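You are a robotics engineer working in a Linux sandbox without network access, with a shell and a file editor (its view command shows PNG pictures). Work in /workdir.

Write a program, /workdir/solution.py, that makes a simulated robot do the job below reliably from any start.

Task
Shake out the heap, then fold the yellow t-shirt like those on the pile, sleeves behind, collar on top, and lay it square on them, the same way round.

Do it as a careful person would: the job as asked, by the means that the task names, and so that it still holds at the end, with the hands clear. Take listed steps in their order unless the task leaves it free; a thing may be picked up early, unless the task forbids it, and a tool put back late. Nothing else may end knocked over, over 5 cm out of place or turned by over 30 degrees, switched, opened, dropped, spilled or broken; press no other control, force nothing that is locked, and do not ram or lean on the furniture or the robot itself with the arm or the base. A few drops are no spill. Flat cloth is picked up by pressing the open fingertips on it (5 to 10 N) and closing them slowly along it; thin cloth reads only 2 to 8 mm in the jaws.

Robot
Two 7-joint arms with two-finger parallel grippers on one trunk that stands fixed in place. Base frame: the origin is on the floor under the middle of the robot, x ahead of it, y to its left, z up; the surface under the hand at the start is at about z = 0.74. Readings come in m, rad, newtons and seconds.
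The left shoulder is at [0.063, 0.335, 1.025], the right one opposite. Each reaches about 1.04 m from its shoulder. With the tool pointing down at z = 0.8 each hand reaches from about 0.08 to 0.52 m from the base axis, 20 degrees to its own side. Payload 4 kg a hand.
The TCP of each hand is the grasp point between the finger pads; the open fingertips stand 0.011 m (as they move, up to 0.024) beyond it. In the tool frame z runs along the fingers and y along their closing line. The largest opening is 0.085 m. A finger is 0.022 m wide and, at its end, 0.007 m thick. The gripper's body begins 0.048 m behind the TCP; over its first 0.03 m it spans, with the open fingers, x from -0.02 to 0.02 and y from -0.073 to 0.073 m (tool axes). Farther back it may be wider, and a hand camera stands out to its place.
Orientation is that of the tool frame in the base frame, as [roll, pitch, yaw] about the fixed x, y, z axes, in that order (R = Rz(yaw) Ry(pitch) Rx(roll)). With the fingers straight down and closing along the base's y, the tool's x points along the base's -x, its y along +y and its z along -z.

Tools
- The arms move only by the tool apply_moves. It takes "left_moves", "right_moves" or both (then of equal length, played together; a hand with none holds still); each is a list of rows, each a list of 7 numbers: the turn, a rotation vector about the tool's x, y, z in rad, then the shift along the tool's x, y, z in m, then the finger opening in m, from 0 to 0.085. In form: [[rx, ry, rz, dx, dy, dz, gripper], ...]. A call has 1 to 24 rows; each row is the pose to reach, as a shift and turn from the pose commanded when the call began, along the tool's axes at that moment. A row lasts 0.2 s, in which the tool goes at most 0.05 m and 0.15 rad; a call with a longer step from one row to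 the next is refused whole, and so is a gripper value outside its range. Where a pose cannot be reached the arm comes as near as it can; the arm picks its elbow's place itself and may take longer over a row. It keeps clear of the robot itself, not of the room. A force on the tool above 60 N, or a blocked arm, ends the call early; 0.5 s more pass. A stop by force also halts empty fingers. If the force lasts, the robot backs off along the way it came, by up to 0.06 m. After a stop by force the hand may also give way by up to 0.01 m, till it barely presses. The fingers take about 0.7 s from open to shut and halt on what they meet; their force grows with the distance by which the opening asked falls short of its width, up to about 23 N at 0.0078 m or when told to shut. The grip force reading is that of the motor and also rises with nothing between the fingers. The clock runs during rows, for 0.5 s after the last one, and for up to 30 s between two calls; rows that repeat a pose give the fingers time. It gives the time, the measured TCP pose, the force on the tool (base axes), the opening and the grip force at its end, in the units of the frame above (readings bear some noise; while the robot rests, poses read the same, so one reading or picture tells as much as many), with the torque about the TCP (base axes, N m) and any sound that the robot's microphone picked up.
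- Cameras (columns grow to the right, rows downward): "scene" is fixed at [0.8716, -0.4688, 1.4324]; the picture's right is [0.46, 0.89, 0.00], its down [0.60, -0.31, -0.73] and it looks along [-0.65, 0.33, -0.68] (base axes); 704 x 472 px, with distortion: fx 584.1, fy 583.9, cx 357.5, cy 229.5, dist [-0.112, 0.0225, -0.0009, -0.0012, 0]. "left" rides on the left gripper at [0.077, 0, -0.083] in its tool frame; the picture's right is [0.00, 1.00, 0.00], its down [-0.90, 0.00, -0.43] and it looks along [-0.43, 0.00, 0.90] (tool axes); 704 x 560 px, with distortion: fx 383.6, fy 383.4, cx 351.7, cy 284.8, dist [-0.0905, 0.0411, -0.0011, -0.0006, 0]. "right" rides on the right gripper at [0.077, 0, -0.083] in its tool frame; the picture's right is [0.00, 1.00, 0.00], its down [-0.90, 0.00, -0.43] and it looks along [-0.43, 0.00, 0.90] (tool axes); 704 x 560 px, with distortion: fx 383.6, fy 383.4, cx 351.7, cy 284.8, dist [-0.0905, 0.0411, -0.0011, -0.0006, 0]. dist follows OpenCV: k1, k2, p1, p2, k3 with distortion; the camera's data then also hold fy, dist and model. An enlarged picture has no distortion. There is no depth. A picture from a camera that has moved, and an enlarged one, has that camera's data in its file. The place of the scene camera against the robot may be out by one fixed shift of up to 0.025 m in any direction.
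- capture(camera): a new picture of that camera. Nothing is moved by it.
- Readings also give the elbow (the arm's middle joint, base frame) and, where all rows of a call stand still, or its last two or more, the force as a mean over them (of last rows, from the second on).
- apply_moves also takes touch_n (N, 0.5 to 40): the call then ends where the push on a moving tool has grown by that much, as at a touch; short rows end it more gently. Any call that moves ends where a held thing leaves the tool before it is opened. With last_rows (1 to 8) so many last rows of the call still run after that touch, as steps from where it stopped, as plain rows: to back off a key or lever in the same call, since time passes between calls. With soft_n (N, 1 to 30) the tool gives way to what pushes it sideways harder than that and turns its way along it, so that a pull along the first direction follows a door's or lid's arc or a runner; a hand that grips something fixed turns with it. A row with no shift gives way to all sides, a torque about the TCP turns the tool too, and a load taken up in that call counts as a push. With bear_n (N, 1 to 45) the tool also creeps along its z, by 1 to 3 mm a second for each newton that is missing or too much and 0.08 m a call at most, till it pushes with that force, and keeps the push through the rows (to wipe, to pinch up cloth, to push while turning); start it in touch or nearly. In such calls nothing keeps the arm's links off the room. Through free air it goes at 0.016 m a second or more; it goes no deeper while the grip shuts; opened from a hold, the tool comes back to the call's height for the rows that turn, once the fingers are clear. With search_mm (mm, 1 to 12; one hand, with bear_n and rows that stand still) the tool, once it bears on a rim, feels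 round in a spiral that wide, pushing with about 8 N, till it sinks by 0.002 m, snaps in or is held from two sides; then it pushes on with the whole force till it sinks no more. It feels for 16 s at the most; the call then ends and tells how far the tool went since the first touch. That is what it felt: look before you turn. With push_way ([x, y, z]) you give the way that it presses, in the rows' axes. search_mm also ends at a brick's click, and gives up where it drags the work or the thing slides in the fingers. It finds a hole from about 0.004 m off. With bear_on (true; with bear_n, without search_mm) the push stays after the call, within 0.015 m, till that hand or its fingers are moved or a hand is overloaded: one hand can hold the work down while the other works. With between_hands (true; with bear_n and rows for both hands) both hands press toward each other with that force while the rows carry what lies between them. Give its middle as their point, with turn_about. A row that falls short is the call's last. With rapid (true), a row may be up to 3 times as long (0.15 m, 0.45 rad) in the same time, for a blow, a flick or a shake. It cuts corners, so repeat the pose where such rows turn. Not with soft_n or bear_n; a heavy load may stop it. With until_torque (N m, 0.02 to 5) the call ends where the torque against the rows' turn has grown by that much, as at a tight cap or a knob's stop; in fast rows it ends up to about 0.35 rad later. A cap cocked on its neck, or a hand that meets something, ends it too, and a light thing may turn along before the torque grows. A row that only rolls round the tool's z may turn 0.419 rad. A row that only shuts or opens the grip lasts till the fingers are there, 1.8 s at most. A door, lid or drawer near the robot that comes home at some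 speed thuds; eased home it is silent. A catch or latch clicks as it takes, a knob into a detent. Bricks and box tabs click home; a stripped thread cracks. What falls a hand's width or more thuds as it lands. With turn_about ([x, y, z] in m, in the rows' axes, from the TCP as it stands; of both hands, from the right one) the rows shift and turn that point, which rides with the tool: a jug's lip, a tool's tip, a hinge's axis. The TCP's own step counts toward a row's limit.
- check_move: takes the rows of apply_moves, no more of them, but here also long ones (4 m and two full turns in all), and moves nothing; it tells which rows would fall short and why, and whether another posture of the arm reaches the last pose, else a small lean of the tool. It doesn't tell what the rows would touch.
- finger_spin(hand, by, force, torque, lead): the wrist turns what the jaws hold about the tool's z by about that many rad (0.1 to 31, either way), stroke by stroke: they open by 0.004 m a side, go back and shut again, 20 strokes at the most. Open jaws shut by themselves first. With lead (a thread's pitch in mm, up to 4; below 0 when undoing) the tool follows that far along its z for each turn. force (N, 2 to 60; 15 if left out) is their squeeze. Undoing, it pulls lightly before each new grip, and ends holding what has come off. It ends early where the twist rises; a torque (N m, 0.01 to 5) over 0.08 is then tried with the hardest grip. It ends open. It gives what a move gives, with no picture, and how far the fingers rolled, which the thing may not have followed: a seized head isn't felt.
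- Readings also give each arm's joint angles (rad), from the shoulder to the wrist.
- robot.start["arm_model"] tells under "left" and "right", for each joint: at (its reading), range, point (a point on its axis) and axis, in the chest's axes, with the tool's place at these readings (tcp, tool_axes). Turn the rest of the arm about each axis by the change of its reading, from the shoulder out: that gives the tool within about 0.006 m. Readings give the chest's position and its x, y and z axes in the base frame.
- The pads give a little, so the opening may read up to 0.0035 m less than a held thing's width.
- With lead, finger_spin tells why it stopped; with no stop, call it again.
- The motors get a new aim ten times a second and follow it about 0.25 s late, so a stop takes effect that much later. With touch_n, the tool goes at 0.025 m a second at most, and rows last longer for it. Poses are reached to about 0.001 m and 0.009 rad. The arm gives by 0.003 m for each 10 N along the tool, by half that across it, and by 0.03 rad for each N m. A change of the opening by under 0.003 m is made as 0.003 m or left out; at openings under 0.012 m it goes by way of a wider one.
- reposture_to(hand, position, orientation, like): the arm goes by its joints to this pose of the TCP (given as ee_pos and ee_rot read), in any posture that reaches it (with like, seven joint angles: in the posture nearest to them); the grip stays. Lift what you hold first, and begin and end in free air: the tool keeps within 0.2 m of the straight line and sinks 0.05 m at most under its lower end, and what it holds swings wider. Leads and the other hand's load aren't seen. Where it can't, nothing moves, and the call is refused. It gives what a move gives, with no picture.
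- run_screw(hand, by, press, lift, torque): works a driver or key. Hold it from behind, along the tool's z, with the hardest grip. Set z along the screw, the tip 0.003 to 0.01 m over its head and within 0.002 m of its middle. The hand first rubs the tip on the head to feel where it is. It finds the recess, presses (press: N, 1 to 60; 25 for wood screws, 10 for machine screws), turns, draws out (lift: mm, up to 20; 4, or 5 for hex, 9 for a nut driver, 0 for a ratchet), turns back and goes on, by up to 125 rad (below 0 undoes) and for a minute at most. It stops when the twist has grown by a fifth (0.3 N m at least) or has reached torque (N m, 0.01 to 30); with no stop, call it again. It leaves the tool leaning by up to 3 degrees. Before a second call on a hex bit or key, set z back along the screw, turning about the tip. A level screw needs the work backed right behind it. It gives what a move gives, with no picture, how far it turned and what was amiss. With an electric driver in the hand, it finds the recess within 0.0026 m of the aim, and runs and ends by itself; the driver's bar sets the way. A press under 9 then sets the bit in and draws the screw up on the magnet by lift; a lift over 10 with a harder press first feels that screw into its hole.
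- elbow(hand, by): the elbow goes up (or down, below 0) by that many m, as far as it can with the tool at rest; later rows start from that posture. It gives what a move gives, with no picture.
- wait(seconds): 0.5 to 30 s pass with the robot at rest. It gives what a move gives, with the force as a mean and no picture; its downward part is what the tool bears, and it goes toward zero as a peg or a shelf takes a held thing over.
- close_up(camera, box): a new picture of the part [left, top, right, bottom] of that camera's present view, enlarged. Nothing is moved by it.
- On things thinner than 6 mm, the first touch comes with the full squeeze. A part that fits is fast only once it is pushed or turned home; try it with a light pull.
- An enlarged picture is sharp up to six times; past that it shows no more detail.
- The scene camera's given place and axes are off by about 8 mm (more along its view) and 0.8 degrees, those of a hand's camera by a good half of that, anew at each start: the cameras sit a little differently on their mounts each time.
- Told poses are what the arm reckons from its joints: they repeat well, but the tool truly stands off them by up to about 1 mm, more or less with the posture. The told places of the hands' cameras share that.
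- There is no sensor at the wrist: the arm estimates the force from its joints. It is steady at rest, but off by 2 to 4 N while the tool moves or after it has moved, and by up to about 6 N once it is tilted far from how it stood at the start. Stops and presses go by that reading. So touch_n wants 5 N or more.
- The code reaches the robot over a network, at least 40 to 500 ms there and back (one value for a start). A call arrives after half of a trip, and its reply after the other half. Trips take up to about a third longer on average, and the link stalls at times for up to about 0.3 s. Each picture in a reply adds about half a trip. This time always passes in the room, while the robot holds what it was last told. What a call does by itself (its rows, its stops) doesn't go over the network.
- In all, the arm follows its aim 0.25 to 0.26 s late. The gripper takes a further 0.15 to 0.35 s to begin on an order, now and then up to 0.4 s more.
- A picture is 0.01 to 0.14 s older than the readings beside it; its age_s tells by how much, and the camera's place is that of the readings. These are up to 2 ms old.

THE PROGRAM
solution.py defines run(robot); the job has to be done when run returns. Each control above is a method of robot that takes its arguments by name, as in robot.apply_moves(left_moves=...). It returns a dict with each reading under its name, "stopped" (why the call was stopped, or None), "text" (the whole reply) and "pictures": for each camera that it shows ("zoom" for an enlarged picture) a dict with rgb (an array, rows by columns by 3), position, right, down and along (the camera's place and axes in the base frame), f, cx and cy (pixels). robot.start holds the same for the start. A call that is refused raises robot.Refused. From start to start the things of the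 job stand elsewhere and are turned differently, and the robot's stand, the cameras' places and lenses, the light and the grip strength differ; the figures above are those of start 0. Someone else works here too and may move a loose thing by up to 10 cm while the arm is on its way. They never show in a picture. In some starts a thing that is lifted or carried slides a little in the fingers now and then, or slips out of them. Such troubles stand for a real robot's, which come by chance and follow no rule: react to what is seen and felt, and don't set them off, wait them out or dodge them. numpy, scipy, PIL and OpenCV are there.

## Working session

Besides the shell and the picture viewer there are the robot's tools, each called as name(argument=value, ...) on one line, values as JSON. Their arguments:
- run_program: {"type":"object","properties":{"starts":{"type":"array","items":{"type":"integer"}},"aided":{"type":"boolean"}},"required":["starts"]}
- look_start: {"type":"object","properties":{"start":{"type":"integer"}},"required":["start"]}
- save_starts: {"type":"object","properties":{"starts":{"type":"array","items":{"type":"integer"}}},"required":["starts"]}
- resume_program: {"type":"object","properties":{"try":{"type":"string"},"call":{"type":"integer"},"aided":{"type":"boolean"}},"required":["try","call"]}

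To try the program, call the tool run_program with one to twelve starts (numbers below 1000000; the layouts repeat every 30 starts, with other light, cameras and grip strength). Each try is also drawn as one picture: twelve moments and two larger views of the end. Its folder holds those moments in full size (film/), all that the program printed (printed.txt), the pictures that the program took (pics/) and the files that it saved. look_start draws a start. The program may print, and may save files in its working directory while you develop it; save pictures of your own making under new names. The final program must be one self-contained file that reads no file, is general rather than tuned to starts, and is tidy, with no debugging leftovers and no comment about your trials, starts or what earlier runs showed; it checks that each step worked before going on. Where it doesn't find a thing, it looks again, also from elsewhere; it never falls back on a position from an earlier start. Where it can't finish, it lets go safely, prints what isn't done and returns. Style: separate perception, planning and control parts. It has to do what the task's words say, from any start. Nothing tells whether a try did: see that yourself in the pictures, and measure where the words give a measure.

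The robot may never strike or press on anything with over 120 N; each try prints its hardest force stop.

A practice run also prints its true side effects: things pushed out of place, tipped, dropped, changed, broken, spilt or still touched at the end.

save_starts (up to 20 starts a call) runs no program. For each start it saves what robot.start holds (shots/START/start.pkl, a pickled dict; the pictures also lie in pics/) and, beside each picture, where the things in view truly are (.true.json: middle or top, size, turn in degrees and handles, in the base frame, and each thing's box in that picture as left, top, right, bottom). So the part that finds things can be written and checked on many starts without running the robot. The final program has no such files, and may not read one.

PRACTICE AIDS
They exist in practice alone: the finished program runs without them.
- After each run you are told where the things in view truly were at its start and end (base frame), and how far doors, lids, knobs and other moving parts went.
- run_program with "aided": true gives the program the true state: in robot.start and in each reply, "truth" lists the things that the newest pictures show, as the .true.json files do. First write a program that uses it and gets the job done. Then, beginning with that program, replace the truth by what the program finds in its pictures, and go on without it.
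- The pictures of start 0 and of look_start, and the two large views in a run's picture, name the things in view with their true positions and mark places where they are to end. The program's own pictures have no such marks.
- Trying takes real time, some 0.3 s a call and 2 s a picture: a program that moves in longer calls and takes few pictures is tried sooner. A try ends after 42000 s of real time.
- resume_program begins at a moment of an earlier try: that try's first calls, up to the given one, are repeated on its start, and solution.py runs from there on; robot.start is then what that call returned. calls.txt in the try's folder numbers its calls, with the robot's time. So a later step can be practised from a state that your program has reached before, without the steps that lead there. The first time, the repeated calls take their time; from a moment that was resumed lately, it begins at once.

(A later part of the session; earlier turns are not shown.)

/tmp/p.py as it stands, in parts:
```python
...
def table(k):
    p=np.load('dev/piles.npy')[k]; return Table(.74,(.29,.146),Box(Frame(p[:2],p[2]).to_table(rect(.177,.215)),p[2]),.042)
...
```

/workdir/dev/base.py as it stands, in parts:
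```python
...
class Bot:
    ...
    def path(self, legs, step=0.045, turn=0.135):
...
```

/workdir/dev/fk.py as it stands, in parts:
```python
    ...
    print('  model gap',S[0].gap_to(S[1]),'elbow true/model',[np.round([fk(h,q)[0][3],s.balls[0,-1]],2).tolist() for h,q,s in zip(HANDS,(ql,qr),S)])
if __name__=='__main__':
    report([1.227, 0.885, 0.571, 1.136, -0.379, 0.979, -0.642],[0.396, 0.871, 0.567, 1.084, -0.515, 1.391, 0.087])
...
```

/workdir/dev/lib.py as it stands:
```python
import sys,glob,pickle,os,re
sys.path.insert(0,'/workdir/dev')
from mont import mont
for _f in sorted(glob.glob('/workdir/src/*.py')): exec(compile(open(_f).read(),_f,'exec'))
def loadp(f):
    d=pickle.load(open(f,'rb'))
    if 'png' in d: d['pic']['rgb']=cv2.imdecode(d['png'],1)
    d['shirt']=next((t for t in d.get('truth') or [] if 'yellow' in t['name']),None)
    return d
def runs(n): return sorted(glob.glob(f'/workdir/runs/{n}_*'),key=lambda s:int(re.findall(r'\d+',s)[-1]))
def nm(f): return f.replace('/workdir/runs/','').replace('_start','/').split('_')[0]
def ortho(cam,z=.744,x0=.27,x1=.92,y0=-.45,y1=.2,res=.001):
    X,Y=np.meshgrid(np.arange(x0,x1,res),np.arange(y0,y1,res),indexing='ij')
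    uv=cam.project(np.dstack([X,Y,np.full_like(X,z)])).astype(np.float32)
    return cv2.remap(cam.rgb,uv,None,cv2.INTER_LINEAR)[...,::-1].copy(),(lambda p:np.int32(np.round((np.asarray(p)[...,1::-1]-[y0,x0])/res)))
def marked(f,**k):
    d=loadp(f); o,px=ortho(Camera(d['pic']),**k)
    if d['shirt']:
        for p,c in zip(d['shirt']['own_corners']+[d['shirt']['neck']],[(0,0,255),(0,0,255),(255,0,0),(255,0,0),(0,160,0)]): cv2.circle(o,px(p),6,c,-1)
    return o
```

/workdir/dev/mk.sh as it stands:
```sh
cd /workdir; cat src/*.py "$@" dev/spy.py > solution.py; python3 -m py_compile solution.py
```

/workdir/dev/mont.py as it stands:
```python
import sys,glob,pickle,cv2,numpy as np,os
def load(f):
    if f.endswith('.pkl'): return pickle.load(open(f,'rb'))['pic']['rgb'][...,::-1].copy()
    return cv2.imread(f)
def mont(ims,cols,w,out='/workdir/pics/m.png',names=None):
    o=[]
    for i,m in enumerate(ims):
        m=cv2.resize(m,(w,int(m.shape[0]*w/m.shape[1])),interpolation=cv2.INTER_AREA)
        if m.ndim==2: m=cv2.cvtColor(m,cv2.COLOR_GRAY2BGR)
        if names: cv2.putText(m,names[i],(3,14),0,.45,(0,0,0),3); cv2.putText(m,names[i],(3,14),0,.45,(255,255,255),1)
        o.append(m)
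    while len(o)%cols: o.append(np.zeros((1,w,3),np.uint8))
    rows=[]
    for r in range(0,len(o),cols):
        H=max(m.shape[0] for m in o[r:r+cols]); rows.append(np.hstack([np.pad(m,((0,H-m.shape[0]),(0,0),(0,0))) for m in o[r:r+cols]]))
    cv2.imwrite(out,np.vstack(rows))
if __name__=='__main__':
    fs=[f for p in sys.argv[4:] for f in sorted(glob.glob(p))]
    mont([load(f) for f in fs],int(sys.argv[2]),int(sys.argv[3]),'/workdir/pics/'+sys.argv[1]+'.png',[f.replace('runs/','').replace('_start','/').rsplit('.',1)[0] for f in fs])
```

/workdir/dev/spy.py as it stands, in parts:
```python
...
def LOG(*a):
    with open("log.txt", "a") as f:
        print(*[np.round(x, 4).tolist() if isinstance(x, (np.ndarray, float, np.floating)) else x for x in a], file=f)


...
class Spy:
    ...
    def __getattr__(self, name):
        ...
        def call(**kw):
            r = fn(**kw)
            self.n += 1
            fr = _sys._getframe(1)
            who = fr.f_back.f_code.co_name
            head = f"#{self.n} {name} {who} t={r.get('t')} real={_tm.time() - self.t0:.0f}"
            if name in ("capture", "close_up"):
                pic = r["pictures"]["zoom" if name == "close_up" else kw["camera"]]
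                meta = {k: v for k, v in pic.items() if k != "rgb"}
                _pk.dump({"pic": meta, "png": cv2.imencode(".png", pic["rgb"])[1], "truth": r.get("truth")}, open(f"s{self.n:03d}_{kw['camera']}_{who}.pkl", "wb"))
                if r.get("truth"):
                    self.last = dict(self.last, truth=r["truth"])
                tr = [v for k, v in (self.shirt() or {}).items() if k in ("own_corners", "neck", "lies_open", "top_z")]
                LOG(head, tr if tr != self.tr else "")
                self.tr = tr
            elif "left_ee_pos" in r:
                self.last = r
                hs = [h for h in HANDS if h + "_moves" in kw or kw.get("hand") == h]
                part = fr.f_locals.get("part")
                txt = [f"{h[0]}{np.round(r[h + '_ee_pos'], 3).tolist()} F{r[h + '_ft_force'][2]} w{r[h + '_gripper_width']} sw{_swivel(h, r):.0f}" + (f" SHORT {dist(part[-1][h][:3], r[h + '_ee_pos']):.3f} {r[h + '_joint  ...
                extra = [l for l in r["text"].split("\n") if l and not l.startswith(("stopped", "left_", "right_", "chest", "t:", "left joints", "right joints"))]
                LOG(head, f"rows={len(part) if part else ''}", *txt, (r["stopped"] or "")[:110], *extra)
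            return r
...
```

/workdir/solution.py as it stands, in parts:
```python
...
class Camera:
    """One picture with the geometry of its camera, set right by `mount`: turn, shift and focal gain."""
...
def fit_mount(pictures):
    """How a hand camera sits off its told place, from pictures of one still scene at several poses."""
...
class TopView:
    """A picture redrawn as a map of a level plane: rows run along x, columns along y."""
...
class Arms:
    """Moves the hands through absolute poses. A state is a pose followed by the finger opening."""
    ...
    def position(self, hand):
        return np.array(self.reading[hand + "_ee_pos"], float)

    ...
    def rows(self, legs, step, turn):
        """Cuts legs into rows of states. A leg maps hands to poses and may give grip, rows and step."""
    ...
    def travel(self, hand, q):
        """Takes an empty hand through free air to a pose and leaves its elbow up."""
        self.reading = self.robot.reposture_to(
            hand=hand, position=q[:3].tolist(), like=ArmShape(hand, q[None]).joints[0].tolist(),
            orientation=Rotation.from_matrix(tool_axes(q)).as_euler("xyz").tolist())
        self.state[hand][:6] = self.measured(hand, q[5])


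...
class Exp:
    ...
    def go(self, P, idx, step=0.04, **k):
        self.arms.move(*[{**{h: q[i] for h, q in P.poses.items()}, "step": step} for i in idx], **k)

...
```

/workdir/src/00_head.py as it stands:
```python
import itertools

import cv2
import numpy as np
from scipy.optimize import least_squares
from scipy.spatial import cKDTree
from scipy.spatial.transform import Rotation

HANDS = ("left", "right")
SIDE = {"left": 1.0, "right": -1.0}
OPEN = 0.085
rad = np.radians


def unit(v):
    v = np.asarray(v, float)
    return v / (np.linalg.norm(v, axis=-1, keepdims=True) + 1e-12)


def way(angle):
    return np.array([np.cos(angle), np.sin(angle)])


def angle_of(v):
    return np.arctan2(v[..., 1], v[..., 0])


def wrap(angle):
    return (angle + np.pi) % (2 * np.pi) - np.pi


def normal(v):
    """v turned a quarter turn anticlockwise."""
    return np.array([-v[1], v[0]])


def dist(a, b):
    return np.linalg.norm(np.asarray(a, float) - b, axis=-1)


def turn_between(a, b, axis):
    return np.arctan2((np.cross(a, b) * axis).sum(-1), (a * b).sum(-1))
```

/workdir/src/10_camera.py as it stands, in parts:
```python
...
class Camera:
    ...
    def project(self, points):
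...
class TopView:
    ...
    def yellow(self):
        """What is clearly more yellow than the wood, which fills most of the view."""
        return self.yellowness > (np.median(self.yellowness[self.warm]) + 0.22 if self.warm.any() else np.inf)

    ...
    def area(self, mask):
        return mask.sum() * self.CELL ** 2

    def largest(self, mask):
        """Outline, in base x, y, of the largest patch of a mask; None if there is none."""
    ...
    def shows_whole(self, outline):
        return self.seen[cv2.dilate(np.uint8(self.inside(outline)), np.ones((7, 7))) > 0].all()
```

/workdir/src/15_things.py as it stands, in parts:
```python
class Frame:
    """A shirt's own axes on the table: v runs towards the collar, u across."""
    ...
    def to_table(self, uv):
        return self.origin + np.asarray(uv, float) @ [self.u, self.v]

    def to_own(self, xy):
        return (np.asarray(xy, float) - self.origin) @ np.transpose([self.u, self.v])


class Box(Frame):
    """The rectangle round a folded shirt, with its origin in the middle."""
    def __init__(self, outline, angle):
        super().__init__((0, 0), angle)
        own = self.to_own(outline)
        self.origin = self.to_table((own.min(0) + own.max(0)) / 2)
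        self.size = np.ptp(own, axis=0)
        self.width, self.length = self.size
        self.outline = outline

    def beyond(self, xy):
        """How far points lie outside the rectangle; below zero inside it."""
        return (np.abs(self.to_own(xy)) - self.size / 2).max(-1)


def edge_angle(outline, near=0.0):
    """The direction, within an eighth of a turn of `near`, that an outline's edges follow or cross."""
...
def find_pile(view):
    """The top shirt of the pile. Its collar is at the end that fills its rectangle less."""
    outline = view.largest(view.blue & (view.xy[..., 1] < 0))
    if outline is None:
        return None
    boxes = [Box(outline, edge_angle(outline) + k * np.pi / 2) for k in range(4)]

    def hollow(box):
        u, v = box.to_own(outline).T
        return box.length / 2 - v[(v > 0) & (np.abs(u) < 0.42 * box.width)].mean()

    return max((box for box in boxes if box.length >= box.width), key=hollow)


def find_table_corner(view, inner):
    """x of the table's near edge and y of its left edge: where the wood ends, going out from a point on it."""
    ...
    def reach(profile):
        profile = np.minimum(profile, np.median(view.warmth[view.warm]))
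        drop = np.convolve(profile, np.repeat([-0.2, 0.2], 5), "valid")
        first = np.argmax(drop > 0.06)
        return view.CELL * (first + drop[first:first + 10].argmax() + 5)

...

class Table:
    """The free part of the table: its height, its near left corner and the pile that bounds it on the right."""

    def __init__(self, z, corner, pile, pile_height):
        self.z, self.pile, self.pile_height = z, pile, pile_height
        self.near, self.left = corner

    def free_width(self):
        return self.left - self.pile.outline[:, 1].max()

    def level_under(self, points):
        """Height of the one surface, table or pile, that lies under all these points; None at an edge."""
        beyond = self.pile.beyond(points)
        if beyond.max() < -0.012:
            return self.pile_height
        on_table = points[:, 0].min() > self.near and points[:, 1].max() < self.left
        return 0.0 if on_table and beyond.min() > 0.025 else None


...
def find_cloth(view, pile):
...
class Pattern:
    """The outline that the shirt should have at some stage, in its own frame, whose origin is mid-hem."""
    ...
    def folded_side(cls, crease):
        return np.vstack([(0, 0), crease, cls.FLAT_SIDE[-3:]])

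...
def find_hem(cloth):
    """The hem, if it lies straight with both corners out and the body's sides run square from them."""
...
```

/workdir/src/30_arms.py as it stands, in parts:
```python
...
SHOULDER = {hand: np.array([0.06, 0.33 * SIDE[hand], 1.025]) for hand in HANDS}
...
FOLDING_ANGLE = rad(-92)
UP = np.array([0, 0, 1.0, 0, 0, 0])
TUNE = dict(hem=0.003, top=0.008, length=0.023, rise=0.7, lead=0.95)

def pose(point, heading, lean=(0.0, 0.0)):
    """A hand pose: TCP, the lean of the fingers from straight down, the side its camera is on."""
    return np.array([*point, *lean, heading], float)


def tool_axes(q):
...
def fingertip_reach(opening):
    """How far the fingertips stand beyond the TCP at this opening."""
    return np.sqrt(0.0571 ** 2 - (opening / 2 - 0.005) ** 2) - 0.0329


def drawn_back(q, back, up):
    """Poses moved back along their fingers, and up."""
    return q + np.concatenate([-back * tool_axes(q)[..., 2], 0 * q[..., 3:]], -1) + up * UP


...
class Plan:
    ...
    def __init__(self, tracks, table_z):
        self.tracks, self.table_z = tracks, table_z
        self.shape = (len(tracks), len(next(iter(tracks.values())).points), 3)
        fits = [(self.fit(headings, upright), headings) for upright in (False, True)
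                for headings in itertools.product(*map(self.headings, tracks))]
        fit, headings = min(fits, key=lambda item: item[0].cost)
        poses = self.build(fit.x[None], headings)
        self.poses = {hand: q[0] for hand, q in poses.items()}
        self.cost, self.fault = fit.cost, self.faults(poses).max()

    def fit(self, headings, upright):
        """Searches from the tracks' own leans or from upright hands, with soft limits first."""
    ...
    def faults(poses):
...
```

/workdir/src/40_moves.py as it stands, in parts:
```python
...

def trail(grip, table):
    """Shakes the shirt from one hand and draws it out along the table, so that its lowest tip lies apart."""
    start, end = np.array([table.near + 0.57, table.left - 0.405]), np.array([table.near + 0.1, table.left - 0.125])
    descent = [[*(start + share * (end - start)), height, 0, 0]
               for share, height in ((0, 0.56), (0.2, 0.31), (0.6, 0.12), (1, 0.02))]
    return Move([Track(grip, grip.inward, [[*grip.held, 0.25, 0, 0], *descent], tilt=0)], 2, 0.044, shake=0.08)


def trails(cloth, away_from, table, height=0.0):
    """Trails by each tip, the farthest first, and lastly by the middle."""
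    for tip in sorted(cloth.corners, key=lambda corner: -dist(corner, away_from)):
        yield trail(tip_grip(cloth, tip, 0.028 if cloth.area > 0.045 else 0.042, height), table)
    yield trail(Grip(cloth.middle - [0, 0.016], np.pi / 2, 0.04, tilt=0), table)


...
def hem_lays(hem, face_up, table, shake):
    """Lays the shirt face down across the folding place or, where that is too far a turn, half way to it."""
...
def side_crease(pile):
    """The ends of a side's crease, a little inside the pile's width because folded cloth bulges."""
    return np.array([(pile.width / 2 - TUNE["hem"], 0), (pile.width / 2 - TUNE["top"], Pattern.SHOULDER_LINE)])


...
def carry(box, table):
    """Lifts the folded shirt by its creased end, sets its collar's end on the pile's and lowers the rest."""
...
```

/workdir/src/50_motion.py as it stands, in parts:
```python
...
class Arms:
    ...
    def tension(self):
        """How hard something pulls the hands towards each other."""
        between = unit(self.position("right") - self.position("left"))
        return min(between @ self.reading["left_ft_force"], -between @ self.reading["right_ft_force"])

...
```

```bash
cd /workdir; cat > src/55_hands.py <<'E'


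class Hands:
    """Feels surfaces, and pinches the cloth, follows a plan with it and lets go."""

    EMPTY = 0.0012
    PRESS = 0.0015

    def __init__(self, arms):
        self.arms = arms
        self.misses = 0

    def feel(self, xy, highest):
        """Height of the surface at a spot; None if the fingers meet nothing."""
        q = pose([*xy, highest + fingertip_reach(0)], 0)
        self.arms.travel({"right": q + 0.08 * UP})
        self.arms.move({"right": q, "grip": 0, "rows": 5})
        touched = not self.arms.move({"right": q - 0.07 * UP, "step": 0.004}, touch_n=8)
        z = self.arms.position("right")[2] - fingertip_reach(0)
        self.arms.move({"right": q + 0.08 * UP})
        return z if touched else None

    def holding(self, hands):
        return all(self.arms.opening(hand) > self.EMPTY for hand in hands)

    def perform(self, move, plan, table):
        """Makes a move; returns whether the shirt stayed in the fingers all the way."""
        poses = plan.poses
        stops = list(range(len(poses["right"])))
        lifted = self.pinch(plan, table) and self.follow(poses, stops[1:move.top + 1], move.pace)
        if lifted and move.shake:
            lifted = self.shake(poses, move.shake)
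        carried = lifted and self.follow(poses, stops[move.top + 1:], move.pace)
        if not carried:
            reached = self.nearest(poses, stops)
            self.follow(poses, stops[reached + 1:] if lifted else stops[:reached][::-1], move.pace, watch=False)
        self.misses = 0 if lifted else self.misses + 1
        self.release(poses, plan.onward if lifted else np.zeros(2))
        return carried

    def pinch(self, plan, table):
        grips = {hand: track.grip for hand, track in plan.tracks.items()}
        axes = {hand: tool_axes(q[0]) for hand, q in plan.poses.items()}
        gap = max(grip.gap / dist(axes[hand][:2, 1], 0) for hand, grip in grips.items())
        press = self.PRESS + 0.0008 * min(self.misses, 2)
        level = {hand: table.z + table.level_under(grip.fingertips) + grip.height - press for hand, grip in grips.items()}

        def placed(hand, share, height=0.0):
            """The pose whose lower fingertip is on the surface when this share of the gap is open."""
            x, y, z = axes[hand].T
            inward = y[:2] * np.sign(y[:2] @ way(grips[hand].inward))
            lift = 0.011 * abs(x[2]) + (share * gap / 2 + 0.007) * abs(y[2])
            tips = np.r_[grips[hand].held - inward * gap * (1 + share) / 4, level[hand] + lift + height]
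            return np.r_[tips - fingertip_reach(share * gap) * z, plan.poses[hand][0, 3:]]

        def all_placed(*where):
            return {hand: placed(hand, *where) for hand in sorted(grips, reverse=True)}

        if not (self.arms.travel(all_placed(1, 0.09)) and self.arms.move({**all_placed(1, 0.05), "grip": gap, "rows": 3})):
            return False
        for hand in grips:
            if not self.arms.move({hand: placed(hand, 1), "step": 0.005}, touch_n=15):
                level[hand] += max(0, self.arms.position(hand)[2] - placed(hand, 1)[2] - 0.002)
        closing = [{**all_placed(min(share + 0.15, 0.9)), "grip": share * gap} for share in (0.8, 0.6, 0.4, 0)]
        return self.arms.move(*closing, {**all_placed(0.1), "rows": 2}) and self.holding(grips)

    def nearest(self, poses, stops):
        return min(stops, key=lambda k: sum(dist(q[k, :3], self.arms.position(hand)) for hand, q in poses.items()))

    def follow(self, poses, stops, pace, watch=True):
        """Goes through the stops, giving slack where the cloth is taut and passing over what is out of reach."""
        while stops and not self.arms.move(*[{**{h: q[k] for h, q in poses.items()}, "step": pace} for k in stops]):
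            if watch and not self.holding(poses):
                break
            if len(poses) == 2 and self.arms.tension() > 8:
                slack = 0.02 * unit(poses["right"][:, :2] - poses["left"][:, :2])
                poses["left"][:, :2] += slack
                poses["right"][:, :2] -= slack
            stops = stops[max(1, stops.index(self.nearest(poses, stops))):]
        return self.holding(poses)

    def shake(self, hands, depth):
        top = {hand: self.arms.state[hand][:6] for hand in hands}
        dip = {hand: q - depth * UP for hand, q in top.items()}
        self.arms.move(dip, top, dip, top, top, rapid=True)
        return self.holding(hands)

    def release(self, hands, onward):
        """Opens a little and draws the fingers off the cloth, along themselves and onward."""
        opening = 0.028
        opened = {}
        for hand in hands:
            q = self.arms.state[hand][:6]
            opened[hand] = q + (opening / 2 - 0.003) * abs(tool_axes(q)[2, 1]) * UP

        def away(back, up):
            return {hand: drawn_back(q, back, up) + np.r_[0.4 * back * onward, 0, 0, 0, 0] for hand, q in opened.items()}

        if not self.arms.move({**opened, "grip": opening}, {"rows": 2}, {**away(0.03, 0), "rows": 2}, away(0.05, 0.04)):
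            for hand, q in opened.items():
                homeward = np.r_[0.04 * unit(SHOULDER[hand][:2] - q[:2]), 0.09, 0, 0, 0]
                self.arms.move({hand: self.arms.state[hand], "grip": opening, "rows": 2}, {hand: q + homeward})


class Eyes:
    """Takes the right hand's camera to where it sees a thing, with the left hand out of the way."""

    PARKED = pose([0.48, 0.30, 0.98], rad(-20))
    OVERLOOKS = [pose([0.45, -0.13, 1.30], 0, (rad(19), 0)), pose([0.48, -0.50, 1.28], 0, (rad(13), 0)),
                 pose([0.48, -0.30, 1.28], 0, (rad(13), 0)), pose([0.62, -0.25, 1.26], 0, (rad(25), 0))]
    CALIBRATION = [pose([0.48, -0.30, 1.05], rad(-140)), pose([0.50, -0.42, 1.12], rad(-60), (rad(6), 0)),
                   pose([0.47, -0.30, 1.20], 0, (rad(17), 0)), pose([0.52, -0.20, 1.03], rad(100))]
    BETWEEN_FINGERS = [130, 10, 574, 363]

    def __init__(self, robot, arms):
        self.robot, self.arms = robot, arms
        self.mount = np.zeros(7)

    def stand(self, q):
        self.arms.travel({"left": self.PARKED, "right": q})
        self.arms.move({"right": q, "grip": OPEN})

    def calibrate(self):
        pictures = []
        for q in self.CALIBRATION:
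            self.stand(q)
            pictures.append(self.robot.capture(camera="right")["pictures"]["right"])
        self.mount = fit_mount(pictures)
        LOG("mount", self.mount)

    def view(self, q, z):
        self.stand(q)
        picture = self.robot.close_up(camera="right", box=self.BETWEEN_FINGERS)["pictures"]["zoom"]
        return TopView(Camera(picture, self.mount), z)

    def find(self, finder, z, near=None):
        """Looks from one place after another until a view shows the thing whole; else what was seen of it."""
        close = [] if near is None else [pose([near[0] - 0.02, near[1], 1.08], 0, (rad(8), 0))]
        part = None
        for q in close + self.OVERLOOKS:
            view = self.view(q, z)
            thing = finder(view)
            if thing and view.shows_whole(thing.outline):
                return thing
            part = part or thing
        return part
E
cat > src/60_job.py <<'E'


class Setback(Exception):
    """A step did not work; the text tells which."""


class Job:
    """The steps of the job. Each one looks at what the step before it has left."""

    ROUGH_TABLE_Z = 0.74

    def __init__(self, robot):
        arms = Arms(robot)
        self.eyes, self.hands = Eyes(robot, arms), Hands(arms)
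        self.table = self.seen = None
        self.chance = np.random.default_rng(0)

    def survey(self):
        """Finds the table and the pile, and feels how high they are."""
        self.eyes.calibrate()
        pile = self.eyes.find(find_pile, self.ROUGH_TABLE_Z + 0.03)
        if pile is None:
            raise Setback("the pile is not in sight")
        overlook = self.eyes.OVERLOOKS[0]
        view = self.eyes.view(overlook, self.ROUGH_TABLE_Z)
        corner = find_table_corner(view, overlook[:2] + [0.05, 0.03])
        z = self.hands.feel(find_bare_spot(view, corner), self.ROUGH_TABLE_Z + 0.03)
        top = self.hands.feel(pile.origin, self.ROUGH_TABLE_Z + 0.08)
        if z is None or top is None:
            raise Setback("the table or the pile could not be felt")
        self.table = Table(z, corner, pile, top - z)
        LOG("table", z, corner, top, pile.origin, pile.size)

    def look_at_pile(self):
        """Brings the pile's place up to date, unless something hides a part of it."""
        known = self.table.pile
        pile = self.eyes.find(find_pile, self.table.z + self.table.pile_height - 0.004, known.origin)
        if pile and np.abs(pile.size - known.size).max() < 0.015:
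            self.table.pile = pile
        LOG("pile", pile and (pile.origin.round(4), np.degrees(pile.angle).round(1), pile.size.round(4)), pile is self.table.pile)

    def shirt(self, height=0.004, near=None):
        """The shirt as it lies since it was last handled."""
        self.seen = self.seen or self.eyes.find(lambda view: find_cloth(view, self.table.pile), self.table.z + height, near)
        if self.seen is None:
            raise Setback("the shirt is not in sight")
        return self.seen

    def handle(self, moves):
        """Makes the first of the moves that the hands can make; returns whether they kept hold."""
        for move in moves:
            plan = move.plan(self.table)
            if plan:
                self.seen = None
                return self.hands.perform(move, plan, self.table)
        raise Setback("the hands can't get at the shirt as it lies")

    def shake_out(self, afresh):
        """Shakes the shirt by one tip, then by two, then by the shoulders, until its hem lies straight."""
        if find_hem(self.shirt()):
            return
        away_from = self.chance.choice(self.shirt().outline) if afresh else self.shirt().middle
        shakes = 0
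        for _ in range(5):
            if self.handle(trails(self.shirt(), away_from, self.table)):
                shakes += 1
                away_from = trail_line(self.table)[1]
            if shakes == 3 or shakes == 2 and dist(*self.shirt().spans[0]) > 0.47:
                break
        for spreads in (tip_spreads, shoulder_spreads, shoulder_spreads):
            if not any(self.handle(spreads(self.shirt(), self.table)) for _ in range(2)):
                break
            if find_hem(self.shirt()):
                return
            if self.shirt().area < 0.07:
                break
        raise Setback("the shirt is not shaken out")

    def lay_flat(self):
        """Lays the shirt by its hem until it lies flat and face down at the folding place."""
        self.look_at_pile()
        for attempt in range(5):
            hem = find_hem(self.shirt())
            if hem is None:
                break
            self.handle(hem_lays(hem, self.shirt().shows_print, self.table, shake=0.06 if attempt else 0))
            if not self.shirt().shows_print and self.frame(Pattern()):
                return
        raise Setback("the shirt does not lie flat and face down")

    def frame(self, pattern):
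        """The shirt's frame, if it has this outline and lies the way round that folding needs."""
        frame, misfit = pattern.fit(self.shirt().outline, FOLDING_ANGLE)
        LOG("frame", frame.origin, np.degrees(frame.angle), misfit)
        return frame if misfit < TUNE["misfit"] and abs(wrap(frame.angle - FOLDING_ANGLE)) < rad(20) else None

    def fold(self):
        """Folds both sides over the back, then the collar's half over the hem's."""
        pile = self.table.pile
        folded = Pattern.folded_side(side_crease(pile))
        for pattern, move in ((Pattern(), partial(side_fold, side=1)), (Pattern(folded), partial(side_fold, side=-1)),
                              (Pattern(folded, folded), cross_fold)):
            for _ in range(3):
                frame = self.frame(pattern)
                if frame is None:
                    raise Setback("a fold did not come out straight")
                if self.handle([move(self.shirt(), frame, pile)]):
                    break
            else:
                raise Setback("the cloth keeps slipping out of the fingers")
        return frame

    def stack(self, frame):
        """Carries the folded shirt on to the pile."""
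        for _ in range(3):
            self.look_at_pile()
            shirt = self.shirt(0.012, frame.to_table([0, self.table.pile.length / 2]))
            box = Box(shirt.outline, edge_angle(shirt.outline, frame.angle + np.pi))
            LOG("bundle", box.origin, np.degrees(box.angle), box.size, shirt.area / box.size.prod(), shirt.shows_print)
            if not is_folded(shirt, box, self.table.pile):
                raise Setback("the shirt is not folded like those on the pile")
            if self.handle([carry(box, self.table)]):
                break
        else:
            raise Setback("the folded shirt keeps slipping out of the fingers")
        if not lies_square(self.shirt(self.table.pile_height + 0.012, self.table.pile.origin), self.table.pile):
            raise Setback("the shirt does not lie square on the pile")

    def attempt(self, afresh):
        if self.table is None:
            self.survey()
        self.shake_out(afresh)
        self.lay_flat()
        self.stack(self.fold())


def run(robot):
    job = Job(robot)
    for attempt in range(TUNE["attempts"]):
        try:
            job.attempt(afresh=attempt > 0)
        except Setback as setback:
            trouble = setback
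            LOG("SETBACK", setback)
            print(f"Setback: {setback}.")
        else:
            print("The shirt lies folded on the pile.")
            return
    print(f"Not done: {trouble}.")
E
python3 - <<'E'
p='/workdir/src/15_things.py'; s=open(p).read()
s=s.replace('''class Table:''','''def find_bare_spot(view, corner):
    """A spot on the near left part of the table that is far from the shirt."""
    free = cv2.distanceTransform(np.uint8(cv2.blur(np.float32(view.yellow()), (7, 7)) < 0.5), cv2.DIST_L2, 3)
    free[dist(view.xy, corner + [0.25, -0.25]) > 0.15] = -1
    return view.xy.reshape(-1, 2)[free.argmax()]


class Table:''')
s=s.replace('''    if outline is None:
        return None
    boxes =''','''    if outline is None or np.ptp(outline, axis=0).min() < 0.12:
        return None
    boxes =''')
s=s.replace('''        self.outline = outline
        self.corners''','''        self.view, self.outline = view, outline
        self.corners''')
s+='''

def is_folded(cloth, box, pile):
    """Whether the shirt fills a rectangle of about the pile's size, chest up."""
    return cloth.shows_print and cloth.area > 0.8 * box.size.prod() and np.abs(box.size - pile.size).max() < TUNE["size"]


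def lies_square(cloth, pile):
    """Whether the shirt's edges follow those of the pile, and the pile is still where it was."""
    own = pile.to_own(cloth.outline)
    overhangs = np.array([own.max(0), -own.min(0)]) - pile.size / 2
    astray = cloth.view.area(cloth.view.blue & (pile.beyond(cloth.view.xy) > 0.025))
    LOG("FINAL", overhangs, np.ptp(own, axis=0), astray)
    return np.abs(overhangs).max() < TUNE["final"] and np.abs(overhangs.sum(0)).max() < TUNE["final"] and astray < 3e-4
'''
open(p,'w').write(s)
p='/workdir/src/00_head.py'; s=open(p).read()
s=s.replace("import itertools\n","import itertools\nfrom functools import partial\n")
open(p,'w').write(s)
p='/workdir/src/30_arms.py'; s=open(p).read()
s=s.replace("lead=0.95)","lead=0.95, misfit=1.15, size=0.05, final=0.2, attempts=4)")
s=s.replace('''        self.cost, self.fault = fit.cost, self.faults(poses).max()
''','''        self.cost, self.fault = fit.cost, self.faults(poses).max()
        self.onward = unit(np.diff(tracks["right"].points[:, :2], axis=0)[-1])
''').replace("len(next(iter(tracks.values())).points)",'len(tracks["right"].points)')
open(p,'w').write(s)
p='/workdir/src/40_moves.py'; s=open(p).read()
s=s.replace('''def trail(grip, table):''','''def trail_line(table):
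    return np.array([table.near, table.left]) + [[0.57, -0.405], [0.1, -0.125]]


def trail(grip, table):''').replace("start, end = np.array([table.near + 0.57, table.left - 0.405]), np.array([table.near + 0.1, table.left - 0.125])","start, end = trail_line(table)")
open(p,'w').write(s)

p='/workdir/dev/spy.py'; s=open(p).read()
s=s.replace('''            who = fr.f_back.f_code.co_name
''','''            who = fr.f_back.f_code.co_name
            if name in ("capture", "close_up"):
                g = fr
                while g.f_back and g.f_back.f_code.co_name not in ("attempt", "run"):
                    g = g.f_back
                who = "calib" if fr.f_code.co_name == "calibrate" else g.f_code.co_name
''')
open(p,'w').write(s)
E
cat > dev/fake.py <<'E'
"""Dry run: ideal kinematic robot, replays stored pictures; catches exceptions and refused rows."""
import sys,pickle,numpy as np,importlib.util,os,time,glob
sys.path.insert(0,'/workdir/dev')
from lib import loadp
from scipy.spatial.transform import Rotation as R
P=lambda r,n:loadp(glob.glob(f'/workdir/runs/{r}_start10/s{n:03d}*')[0])
class Fake:
    class Refused(Exception): pass
    def __init__(s):
        s.start=pickle.load(open('/workdir/shots/10/start.pkl','rb')); s.r=dict(s.start); s.r['text']=''
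        s.seq=[P('005',n) for n in (12,20,28,37,46)]+[P('014',n) for n in (5,14,23,32,48)]; s.k=0; s.cal=[P('008',n) for n in (3,5,7,9)]
    def apply_moves(s,rapid=False,**kw):
        s.r=dict(s.r); s.r['stopped']=None
        if sys._getframe(3).f_code.co_name=='release': s.k+=1
        for h in ('left','right'):
            if h+'_moves' not in kw: continue
            m=np.array(kw[h+'_moves']); assert 1<=len(m)<=24
            mm=np.vstack([np.zeros(7),m]); k=3 if rapid else 1
            assert np.linalg.norm(np.diff(mm[:,3:6],axis=0),axis=1).max()<=.05*k
            rr=R.from_rotvec(mm[:,:3]); assert (rr[:-1].inv()*rr[1:]).magnitude().max()<=.15*k
            R0=R.from_euler('xyz',s.r[h+'_ee_rot'])
            p=np.array(s.r[h+'_ee_pos'])+R0.apply(m[-1,3:6])
            if kw.get('touch_n')==8: p[2]=.764 if p[1]>-.42 else .806; s.r['stopped']='touch'
            s.r[h+'_ee_pos']=p.tolist(); s.r[h+'_ee_rot']=(R0*rr[-1]).as_euler('xyz').tolist(); s.r[h+'_gripper_width']=max(m[-1,6],.004)
        s.r['t']+=len(m)*.2+.7
        return s.r
    def reposture_to(s,hand,position,orientation,like):
        s.r=dict(s.r); s.r['stopped']=None; s.r[hand+'_ee_pos']=position; s.r[hand+'_ee_rot']=orientation; s.r['t']+=3; return s.r
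    def pic(s,d): return {'pictures':{'right':d['pic'],'left':d['pic'],'zoom':d['pic']},'truth':d['truth']}
    def capture(s,camera): return s.pic(s.cal.pop() if s.cal else s.seq[0])
    def close_up(s,camera,box): return s.pic(P('014',36) if s.r['right_ee_pos'][1]<-.4 and s.k<9 else s.seq[min(s.k,9)])
if __name__=='__main__':
    sp=importlib.util.spec_from_file_location('s','/workdir/solution.py'); m=importlib.util.module_from_spec(sp); sp.loader.exec_module(m)
    os.makedirs('/tmp/fake',exist_ok=True); os.chdir('/tmp/fake'); open('log.txt','w')
    m.run(Fake())
E
sh dev/mk.sh; python3 dev/fake.py; grep -v "^#" /tmp/fake/log.txt; tail -2 /tmp/fake/log.txt | cut -c1-100; cat shots/*/pics/*scene.true.json | grep -o '"name": "[^"]*"' | sort | uniq -c
```

```text
The shirt lies folded on the pile.
mount [0.0016, -0.0005, -0.0133, 0.0018, 0.0014, 0.0097, -0.0016]
table 0.74 [0.293, 0.149] 0.782 [0.452, -0.5675] [0.1806, 0.2198]
hem 0.0595 0.0356
plans [0.1852, 0.0012]
plans [0.1879, 0.0008]
plans [0.0206, 0.0002] [331.2199, 1.0138]
hem 0.0316 0.0908
plans [0.183, 0.0015] [14.4092, 0.18]
hem 0.0119 0.1127
pile (array([ 0.453 , -0.5674]), np.float64(14.3), array([0.177 , 0.2146])) True
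hem 0.0119 0.1127
plans [0.1394, 0.0011] [8.531, 0.0708]
frame [0.5752, 0.0956] 267.4282 0.6697
frame [0.5752, 0.0956] 267.4282 0.6697
plans [0.0461, 0.0038] [76.1821, 0.7259]
frame [0.569, 0.0954] 268.924 0.5182
plans [0.1532, 0.0044] [343.9343, 1.0052]
frame [0.5772, 0.1005] 266.5994 0.4579
plans [0.5117, 0.0094] [3.348, 0.0275]
pile (array([ 0.453 , -0.5674]), np.float64(14.3), array([0.177 , 0.2146])) True
bundle [0.5663, 0.0026] 440.6974 [0.1825, 0.2133] 0.9405 True
carry [[0.0579, -0.0786], [-0.0539, -0.0762]] 0.1841 0.1749 0.0 0.9503
plans [394.8673, 0.9012] [0.0882, 0.0004]
FINAL [[0.0225, 0.004], [-0.0014, -0.0024]] [0.1981, 0.2162] 0.0
#155 close_up stack t=None real=20 [0.822, [[0.542, -0.542, 0.793], [0.555, -0.612, 0.801], [0.438, 
FINAL [[0.0225, 0.004], [-0.0014, -0.0024]] [0.1981, 0.2162] 0.0
     20 "name": "folded blue t-shirt"
     19 "name": "folded red t-shirt"
     20 "name": "yellow t-shirt"
```

run_program(starts=[0,1,2,3,4,5,7,8,9,12,13,17], aided=true)

```text
start 0: the program ran to its end; ended at 788 s after 275 calls; force stops 0; side effects: none; picture: runs/017_start0/film.png
truly, at the start (base frame, m): yellow t-shirt middle [0.49, -0.274, 0.768], its own corners (two of the hem, then the upper outer ends) [[0.552, -0.294, 0.742], [0.526, -0.206, 0.742], [0.497, -0.178, 0.741], [0.532, -0.358, 0.741]], the middle of its top edge [0.391, -0.25, 0.742], 20% lying open; folded blue t-shirt middle [0.473, -0.551, 0.771], turned -68.0 degrees; folded red t-shirt middle [0.483, -0.553, 0.75], turned -70.0 degrees
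truly, at the end (base frame, m): yellow t-shirt middle [0.413, 0.006, 0.753], its own corners (two of the hem, then the upper outer ends) [[0.365, 0.183, 0.715], [0.395, 0.003, 0.741], [0.361, -0.232, 0.746], [0.375, 0.19, 0.706]], the middle of its top edge [0.359, -0.029, 0.753], 32% lying open
Setback: the table or the pile could not be felt.
Setback: the shirt does not lie flat and face down.
Setback: the shirt is not shaken out.
Setback: the shirt is not shaken out.
Not done: the shirt is not shaken out.

start 1: the program ran to its end; ended at 491 s after 161 calls; force stops 0; side effects: none; picture: runs/017_start1/film.png
truly, at the start (base frame, m): yellow t-shirt middle [0.471, -0.276, 0.768], its own corners (two of the hem, then the upper outer ends) [[0.419, -0.316, 0.742], [0.506, -0.344, 0.742], [0.546, -0.336, 0.741], [0.378, -0.263, 0.741]], the middle of its top edge [0.547, -0.208, 0.742], 20% lying open; folded blue t-shirt middle [0.503, -0.609, 0.771], turned -88.0 degrees
truly, at the end (base frame, m): yellow t-shirt middle [0.498, -0.61, 0.796], its own corners (two of the hem, then the upper outer ends) [[0.571, -0.593, 0.788], [0.579, -0.653, 0.789], [0.518, -0.643, 0.793], [0.556, -0.631, 0.791]], the middle of its top edge [0.609, -0.595, 0.783], 27% lying open; folded blue t-shirt middle [0.503, -0.609, 0.771], turned -88.0 degrees
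The shirt lies folded on the pile.

start 2: the program ran to its end; ended at 704 s after 238 calls; force stops 0; side effects: none; picture: runs/017_start2/film.png
truly, at the start (base frame, m): yellow t-shirt middle [0.485, -0.261, 0.768], its own corners (two of the hem, then the upper outer ends) [[0.51, -0.2, 0.742], [0.42, -0.219, 0.742], [0.39, -0.246, 0.741], [0.572, -0.226, 0.741]], the middle of its top edge [0.453, -0.357, 0.742], 20% lying open; folded blue t-shirt middle [0.528, -0.525, 0.771], turned -96.0 degrees; folded red t-shirt middle [0.535, -0.536, 0.75], turned -98.0 degrees
truly, at the end (base frame, m): yellow t-shirt middle [0.458, -0.161, 0.754], its own corners (two of the hem, then the upper outer ends) [[0.372, 0.085, 0.746], [0.472, -0.087, 0.749], [0.462, -0.345, 0.741], [0.606, -0.174, 0.744]], the middle of its top edge [0.454, -0.27, 0.774], 42% lying open
Setback: the shirt is not shaken out.
Setback: the shirt is not shaken out.
Setback: the shirt is not shaken out.
Setback: the shirt is not shaken out.
Not done: the shirt is not shaken out.

start 3: the program ran to its end; ended at 589 s after 182 calls; force stops 0; side effects: none; picture: runs/017_start3/film.png
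truly, at the start (base frame, m): yellow t-shirt middle [0.49, -0.274, 0.768], its own corners (two of the hem, then the upper outer ends) [[0.554, -0.289, 0.742], [0.522, -0.203, 0.742], [0.49, -0.177, 0.741], [0.537, -0.354, 0.741]], the middle of its top edge [0.39, -0.256, 0.742], 20% lying open; folded blue t-shirt middle [0.503, -0.588, 0.771], turned -101.0 degrees; folded red t-shirt middle [0.509, -0.599, 0.75], turned -103.0 degrees
truly, at the end (base frame, m): yellow t-shirt middle [0.498, -0.59, 0.797], its own corners (two of the hem, then the upper outer ends) [[0.561, -0.579, 0.801], [0.563, -0.671, 0.783], [0.542, -0.585, 0.794], [0.537, -0.634, 0.795]], the middle of its top edge [0.608, -0.609, 0.783], 27% lying open; folded blue t-shirt middle [0.503, -0.588, 0.771], turned -101.0 degrees; folded red t-shirt middle [0.509, -0.599, 0.75], turned -103.0 degrees
The shirt lies folded on the pile.

start 4: the program ran to its end; ended at 859 s after 288 calls; force stops 0; side effects: none; picture: runs/017_start4/film.png
truly, at the start (base frame, m): yellow t-shirt middle [0.469, -0.268, 0.768], its own corners (two of the hem, then the upper outer ends) [[0.404, -0.261, 0.742], [0.448, -0.342, 0.742], [0.483, -0.363, 0.741], [0.411, -0.195, 0.741]], the middle of its top edge [0.571, -0.271, 0.742], 20% lying open; folded blue t-shirt middle [0.505, -0.546, 0.771], turned -104.0 degrees; folded red t-shirt middle [0.511, -0.555, 0.75], turned -106.0 degrees
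truly, at the end (base frame, m): yellow t-shirt middle [0.498, -0.549, 0.797], its own corners (two of the hem, then the upper outer ends) [[0.583, -0.557, 0.791], [0.55, -0.633, 0.793], [0.546, -0.551, 0.793], [0.54, -0.596, 0.802]], the middle of its top edge [0.596, -0.571, 0.783], 27% lying open; folded blue t-shirt middle [0.505, -0.546, 0.771], turned -104.0 degrees; folded red t-shirt middle [0.511, -0.555, 0.75], turned -106.0 degrees
Setback: the shirt is not shaken out.
Setback: the shirt is not shaken out.
The shirt lies folded on the pile.

start 5: the program ran to its end; ended at 469 s after 158 calls; force stops 0; side effects: none; picture: runs/017_start5/film.png
truly, at the start (base frame, m): yellow t-shirt middle [0.478, -0.259, 0.768], its own corners (two of the hem, then the upper outer ends) [[0.458, -0.197, 0.742], [0.401, -0.269, 0.742], [0.396, -0.309, 0.741], [0.522, -0.177, 0.741]], the middle of its top edge [0.515, -0.354, 0.742], 20% lying open; folded blue t-shirt middle [0.498, -0.59, 0.771], turned -80.0 degrees; folded red t-shirt middle [0.509, -0.587, 0.75], turned -82.0 degrees
truly, at the end (base frame, m): yellow t-shirt middle [0.494, -0.598, 0.796], its own corners (two of the hem, then the upper outer ends) [[0.57, -0.567, 0.783], [0.579, -0.611, 0.792], [0.541, -0.603, 0.799], [0.529, -0.596, 0.79]], the middle of its top edge [0.603, -0.573, 0.783], 28% lying open; folded blue t-shirt middle [0.498, -0.59, 0.771], turned -80.0 degrees; folded red t-shirt middle [0.509, -0.587, 0.75], turned -82.0 degrees
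The shirt lies folded on the pile.

start 7: the program ran to its end; ended at 1345 s after 454 calls; force stops 0; side effects: none; picture: runs/017_start7/film.png
truly, at the start (base frame, m): yellow t-shirt middle [0.469, -0.283, 0.767], its own corners (two of the hem, then the upper outer ends) [[0.466, -0.293, 0.741], [0.506, -0.251, 0.741], [0.535, -0.222, 0.742], [0.405, -0.348, 0.741]], the middle of its top edge [0.574, -0.263, 0.743], 24% lying open; folded blue t-shirt middle [0.498, -0.611, 0.771], turned -62.0 degrees; folded red t-shirt middle [0.507, -0.615, 0.75], turned -63.0 degrees
truly, at the end (base frame, m): yellow t-shirt middle [0.57, 0.034, 0.738], its own corners (two of the hem, then the upper outer ends) [[0.421, 0.136, 0.634], [0.683, 0.116, 0.744], [0.708, -0.054, 0.741], [0.436, -0.1, 0.758]], the middle of its top edge [0.595, -0.148, 0.742], 70% lying open
Setback: the shirt does not lie flat and face down.
Setback: the shirt does not lie flat and face down.
Setback: the shirt does not lie flat and face down.
Setback: the shirt does not lie flat and face down.
Not done: the shirt does not lie flat and face down.

start 8: the program ran to its end; ended at 466 s after 162 calls; force stops 0; side effects: none; picture: runs/017_start8/film.png
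truly, at the start (base frame, m): yellow t-shirt middle [0.47, -0.273, 0.768], its own corners (two of the hem, then the upper outer ends) [[0.41, -0.3, 0.742], [0.488, -0.348, 0.742], [0.529, -0.349, 0.741], [0.383, -0.239, 0.741]], the middle of its top edge [0.56, -0.225, 0.742], 21% lying open; folded blue t-shirt middle [0.534, -0.605, 0.771], turned -99.0 degrees; folded red t-shirt middle [0.541, -0.618, 0.75], turned -100.0 degrees
truly, at the end (base frame, m): yellow t-shirt middle [0.507, -0.6, 0.798], its own corners (two of the hem, then the upper outer ends) [[0.58, -0.599, 0.785], [0.571, -0.649, 0.787], [0.535, -0.607, 0.788], [0.554, -0.637, 0.803]], the middle of its top edge [0.605, -0.617, 0.783], 26% lying open; folded blue t-shirt middle [0.534, -0.605, 0.771], turned -99.0 degrees; folded red t-shirt middle [0.541, -0.618, 0.75], turned -100.0 degrees
The shirt lies folded on the pile.

start 9: the program ran to its end; ended at 470 s after 156 calls; force stops 0; side effects: none; picture: runs/017_start9/film.png
truly, at the start (base frame, m): yellow t-shirt middle [0.494, -0.261, 0.767], its own corners (two of the hem, then the upper outer ends) [[0.5, -0.252, 0.741], [0.449, -0.281, 0.741], [0.413, -0.299, 0.742], [0.575, -0.218, 0.741]], the middle of its top edge [0.388, -0.248, 0.743], 24% lying open; folded blue t-shirt middle [0.533, -0.588, 0.771], turned -113.0 degrees; folded red t-shirt middle [0.537, -0.592, 0.75], turned -115.0 degrees
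truly, at the end (base frame, m): yellow t-shirt middle [0.511, -0.581, 0.796], its own corners (two of the hem, then the upper outer ends) [[0.574, -0.599, 0.787], [0.557, -0.644, 0.783], [0.543, -0.609, 0.794], [0.578, -0.602, 0.784]], the middle of its top edge [0.608, -0.622, 0.783], 29% lying open; folded blue t-shirt middle [0.533, -0.588, 0.771], turned -113.0 degrees; folded red t-shirt middle [0.537, -0.592, 0.75], turned -115.0 degrees
The shirt lies folded on the pile.

start 12: the program ran to its end; ended at 1013 s after 330 calls; force stops 0; side effects: none; picture: runs/017_start12/film.png
truly, at the start (base frame, m): yellow t-shirt middle [0.496, -0.264, 0.767], its own corners (two of the hem, then the upper outer ends) [[0.503, -0.256, 0.741], [0.448, -0.275, 0.741], [0.409, -0.287, 0.742], [0.583, -0.236, 0.741]], the middle of its top edge [0.393, -0.232, 0.743], 24% lying open; folded blue t-shirt middle [0.502, -0.545, 0.771], turned -99.0 degrees; folded red t-shirt middle [0.508, -0.558, 0.75], turned -100.0 degrees
truly, at the end (base frame, m): yellow t-shirt middle [0.444, -0.161, 0.753], its own corners (two of the hem, then the upper outer ends) [[0.389, 0.094, 0.749], [0.571, -0.083, 0.742], [0.364, -0.336, 0.752], [0.385, -0.23, 0.76]], the middle of its top edge [0.496, -0.313, 0.743], 43% lying open
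Setback: the shirt is not shaken out.
Setback: the shirt is not shaken out.
Setback: the shirt does not lie flat and face down.
Setback: the shirt is not shaken out.
Not done: the shirt is not shaken out.

start 13: the program ran to its end; ended at 961 s after 306 calls; force stops 0; side effects: none; picture: runs/017_start13/film.png
truly, at the start (base frame, m): yellow t-shirt middle [0.463, -0.274, 0.767], its own corners (two of the hem, then the upper outer ends) [[0.455, -0.281, 0.741], [0.513, -0.27, 0.741], [0.552, -0.264, 0.742], [0.373, -0.289, 0.741]], the middle of its top edge [0.56, -0.32, 0.743], 24% lying open; folded blue t-shirt middle [0.536, -0.548, 0.771], turned -95.0 degrees; folded red t-shirt middle [0.543, -0.559, 0.75], turned -97.0 degrees
truly, at the end (base frame, m): yellow t-shirt middle [0.436, -0.053, 0.758], its own corners (two of the hem, then the upper outer ends) [[0.411, 0.063, 0.762], [0.394, 0.039, 0.746], [0.509, -0.072, 0.777], [0.553, -0.077, 0.741]], the middle of its top edge [0.395, -0.168, 0.763], 32% lying open
Setback: the shirt does not lie flat and face down.
Setback: the shirt is not shaken out.
Setback: the shirt does not lie flat and face down.
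Setback: the shirt is not shaken out.
Not done: the shirt is not shaken out.

start 17: the program ran to its end; ended at 968 s after 319 calls; force stops 0; side effects: none; picture: runs/017_start17/film.png
truly, at the start (base frame, m): yellow t-shirt middle [0.49, -0.265, 0.768], its own corners (two of the hem, then the upper outer ends) [[0.544, -0.229, 0.742], [0.459, -0.194, 0.742], [0.419, -0.2, 0.741], [0.581, -0.285, 0.741]], the middle of its top edge [0.409, -0.327, 0.742], 20% lying open; folded blue t-shirt middle [0.488, -0.612, 0.771], turned -113.0 degrees; folded red t-shirt middle [0.492, -0.616, 0.75], turned -115.0 degrees
truly, at the end (base frame, m): yellow t-shirt middle [0.465, -0.601, 0.797], its own corners (two of the hem, then the upper outer ends) [[0.538, -0.606, 0.784], [0.509, -0.655, 0.787], [0.429, -0.645, 0.799], [0.511, -0.627, 0.788]], the middle of its top edge [0.573, -0.647, 0.783], 29% lying open; folded blue t-shirt middle [0.488, -0.612, 0.771], turned -113.0 degrees; folded red t-shirt middle [0.492, -0.616, 0.75], turned -115.0 degrees
Setback: the shirt is not shaken out.
Setback: the shirt is not shaken out.
Setback: the shirt is not shaken out.
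The shirt lies folded on the pile.
```

```bash
cd /workdir; cat > dev/seq.py <<'E'
import sys; sys.path.insert(0,'/workdir/dev')
from lib import *
# seq.py RUN starts cols width [filter-regex]
ims=[];names=[];cols=int(sys.argv[3])
for k in sys.argv[2].split(','):
    for f in sorted(glob.glob(f'/workdir/runs/{sys.argv[1]}_start{k}/s*.pkl')):
        if re.search('calib|survey',f) or len(sys.argv)>5 and not re.search(sys.argv[5],f): continue
        d=pickle.load(open(f,'rb'))
        if d['pic']['position'][2]<1.3 or d['pic']['position'][1]<-.2: continue
        ims.append(marked(f,x1=.85)); names.append(nm(f)[4:]+' '+f.split('right_')[1][:5])
    while len(ims)%cols and len(sys.argv)<7: ims.append(np.zeros((10,12,3),np.uint8)); names.append('')
mont(ims,cols,int(sys.argv[4]),names=names)
E
cat > dev/fin.py <<'E'
import sys; sys.path.insert(0,'/workdir/dev')
from lib import *
import ast
def mount(r): return np.array(ast.literal_eval([l for l in open(r+'/log.txt') if l.startswith('mount')][-1][6:]))
def o(f,z,M):
    d=loadp(f); cam=Camera(d['pic'],M); v=TopView(cam,z); ol=v.largest(v.yellow())
    p=next((t for t in d.get('truth') or [] if 'blue' in t['name']),None)
    if z>.77:
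        l=[l for l in open(os.path.dirname(f)+'/log.txt') if l.startswith('pile') and 'True' in l][-1]; n=[float(x) for x in re.findall(r'-?\d+\.\d*',l.replace('float64',''))]; F=Frame(n[:2],rad(n[2]))
    else: F=Box(ol,edge_angle(ol,rad(90)))
    G=F.to_table(np.dstack(np.meshgrid(np.arange(-.14,.14,.0005),np.arange(.15,-.15,-.0005))))
    im=cv2.remap(cam.rgb,cam.project(np.dstack([G,np.full(G.shape[:2],z)])).astype(np.float32),None,cv2.INTER_LINEAR)[...,::-1].copy()
    cv2.rectangle(im,(280-189,300-229),(280+189,300+229),(0,0,255),2)
    return im
def strip(f,M):
    d=loadp(f); cam=Camera(d['pic'],M); v=TopView(cam,.748); ol=v.largest(v.yellow()); F=Box(ol,edge_angle(ol,rad(-90)))
    G=F.to_table(np.dstack(np.meshgrid(np.arange(-.224,.224,.0008),np.arange(.24,-.24,-.0008))))
    return cv2.remap(cam.rgb,cam.project(np.dstack([G,np.full(G.shape[:2],.748)])).astype(np.float32),None,cv2.INTER_LINEAR)[...,::-1].copy()
if __name__=='__main__':
    ims=[];names=[]
    for r in runs(sys.argv[1]):
        log=open(r+'/log.txt').read().split('\n'); top=float(re.findall(r'\] (0\.\d+)',[l for l in log if l.startswith('table')][-1])[0])
        last=lambda i:glob.glob(r+'/s%03d_*'%int([l for l in log[:i] if ' close_up ' in l][-1].split()[0][1:]))[0]
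        for i,l in enumerate(log):
            if l.startswith('frame'): s=last(i)
            if l.startswith('bundle'): b=last(i); bl=l
            if l.startswith('FINAL'):
                M=mount(r); ims+=[strip(s,M),o(b,.752,M),o(last(i),top+.012,M)]; names+=[nm(s),nm(b),nm(last(i))]; print(nm(r),bl[bl.index(']')+1:],l)
    mont(ims,int(sys.argv[2]),int(sys.argv[3]),names=names)
E
python3 dev/fin.py 017 6 320
```

```text
017/1  450.1918 [0.1713, 0.2234] 0.926 True FINAL [[0.0115, 0.0097], [0.0161, 0.0067]] [0.2024, 0.2294] 0.0
017/3  445.3152 [0.1754, 0.2267] 0.9384 True FINAL [[0.0211, 0.008], [0.0088, 0.0036]] [0.2102, 0.2307] 0.0
017/4  447.4942 [0.1689, 0.2247] 0.8992 True FINAL [[0.0217, -0.0004], [0.0063, 0.0066]] [0.206, 0.223] 0.0
017/5  448.3816 [0.1778, 0.2203] 0.927 True FINAL [[0.0246, 0.0141], [0.0084, 0.0056]] [0.2127, 0.2377] 0.0
017/8  445.3109 [0.1795, 0.2287] 0.9173 True FINAL [[0.0183, -0.0199], [0.0105, 0.0217]] [0.2101, 0.2213] 0.0
017/9  450.3092 [0.1897, 0.2267] 0.9319 True FINAL [[0.0226, -0.0136], [0.0213, 0.023]] [0.2227, 0.2271] 0.0
017/17  447.4967 [0.1871, 0.2274] 0.9081 True FINAL [[0.0251, -0.0101], [0.0188, 0.026]] [0.2227, 0.2331] 0.0
```

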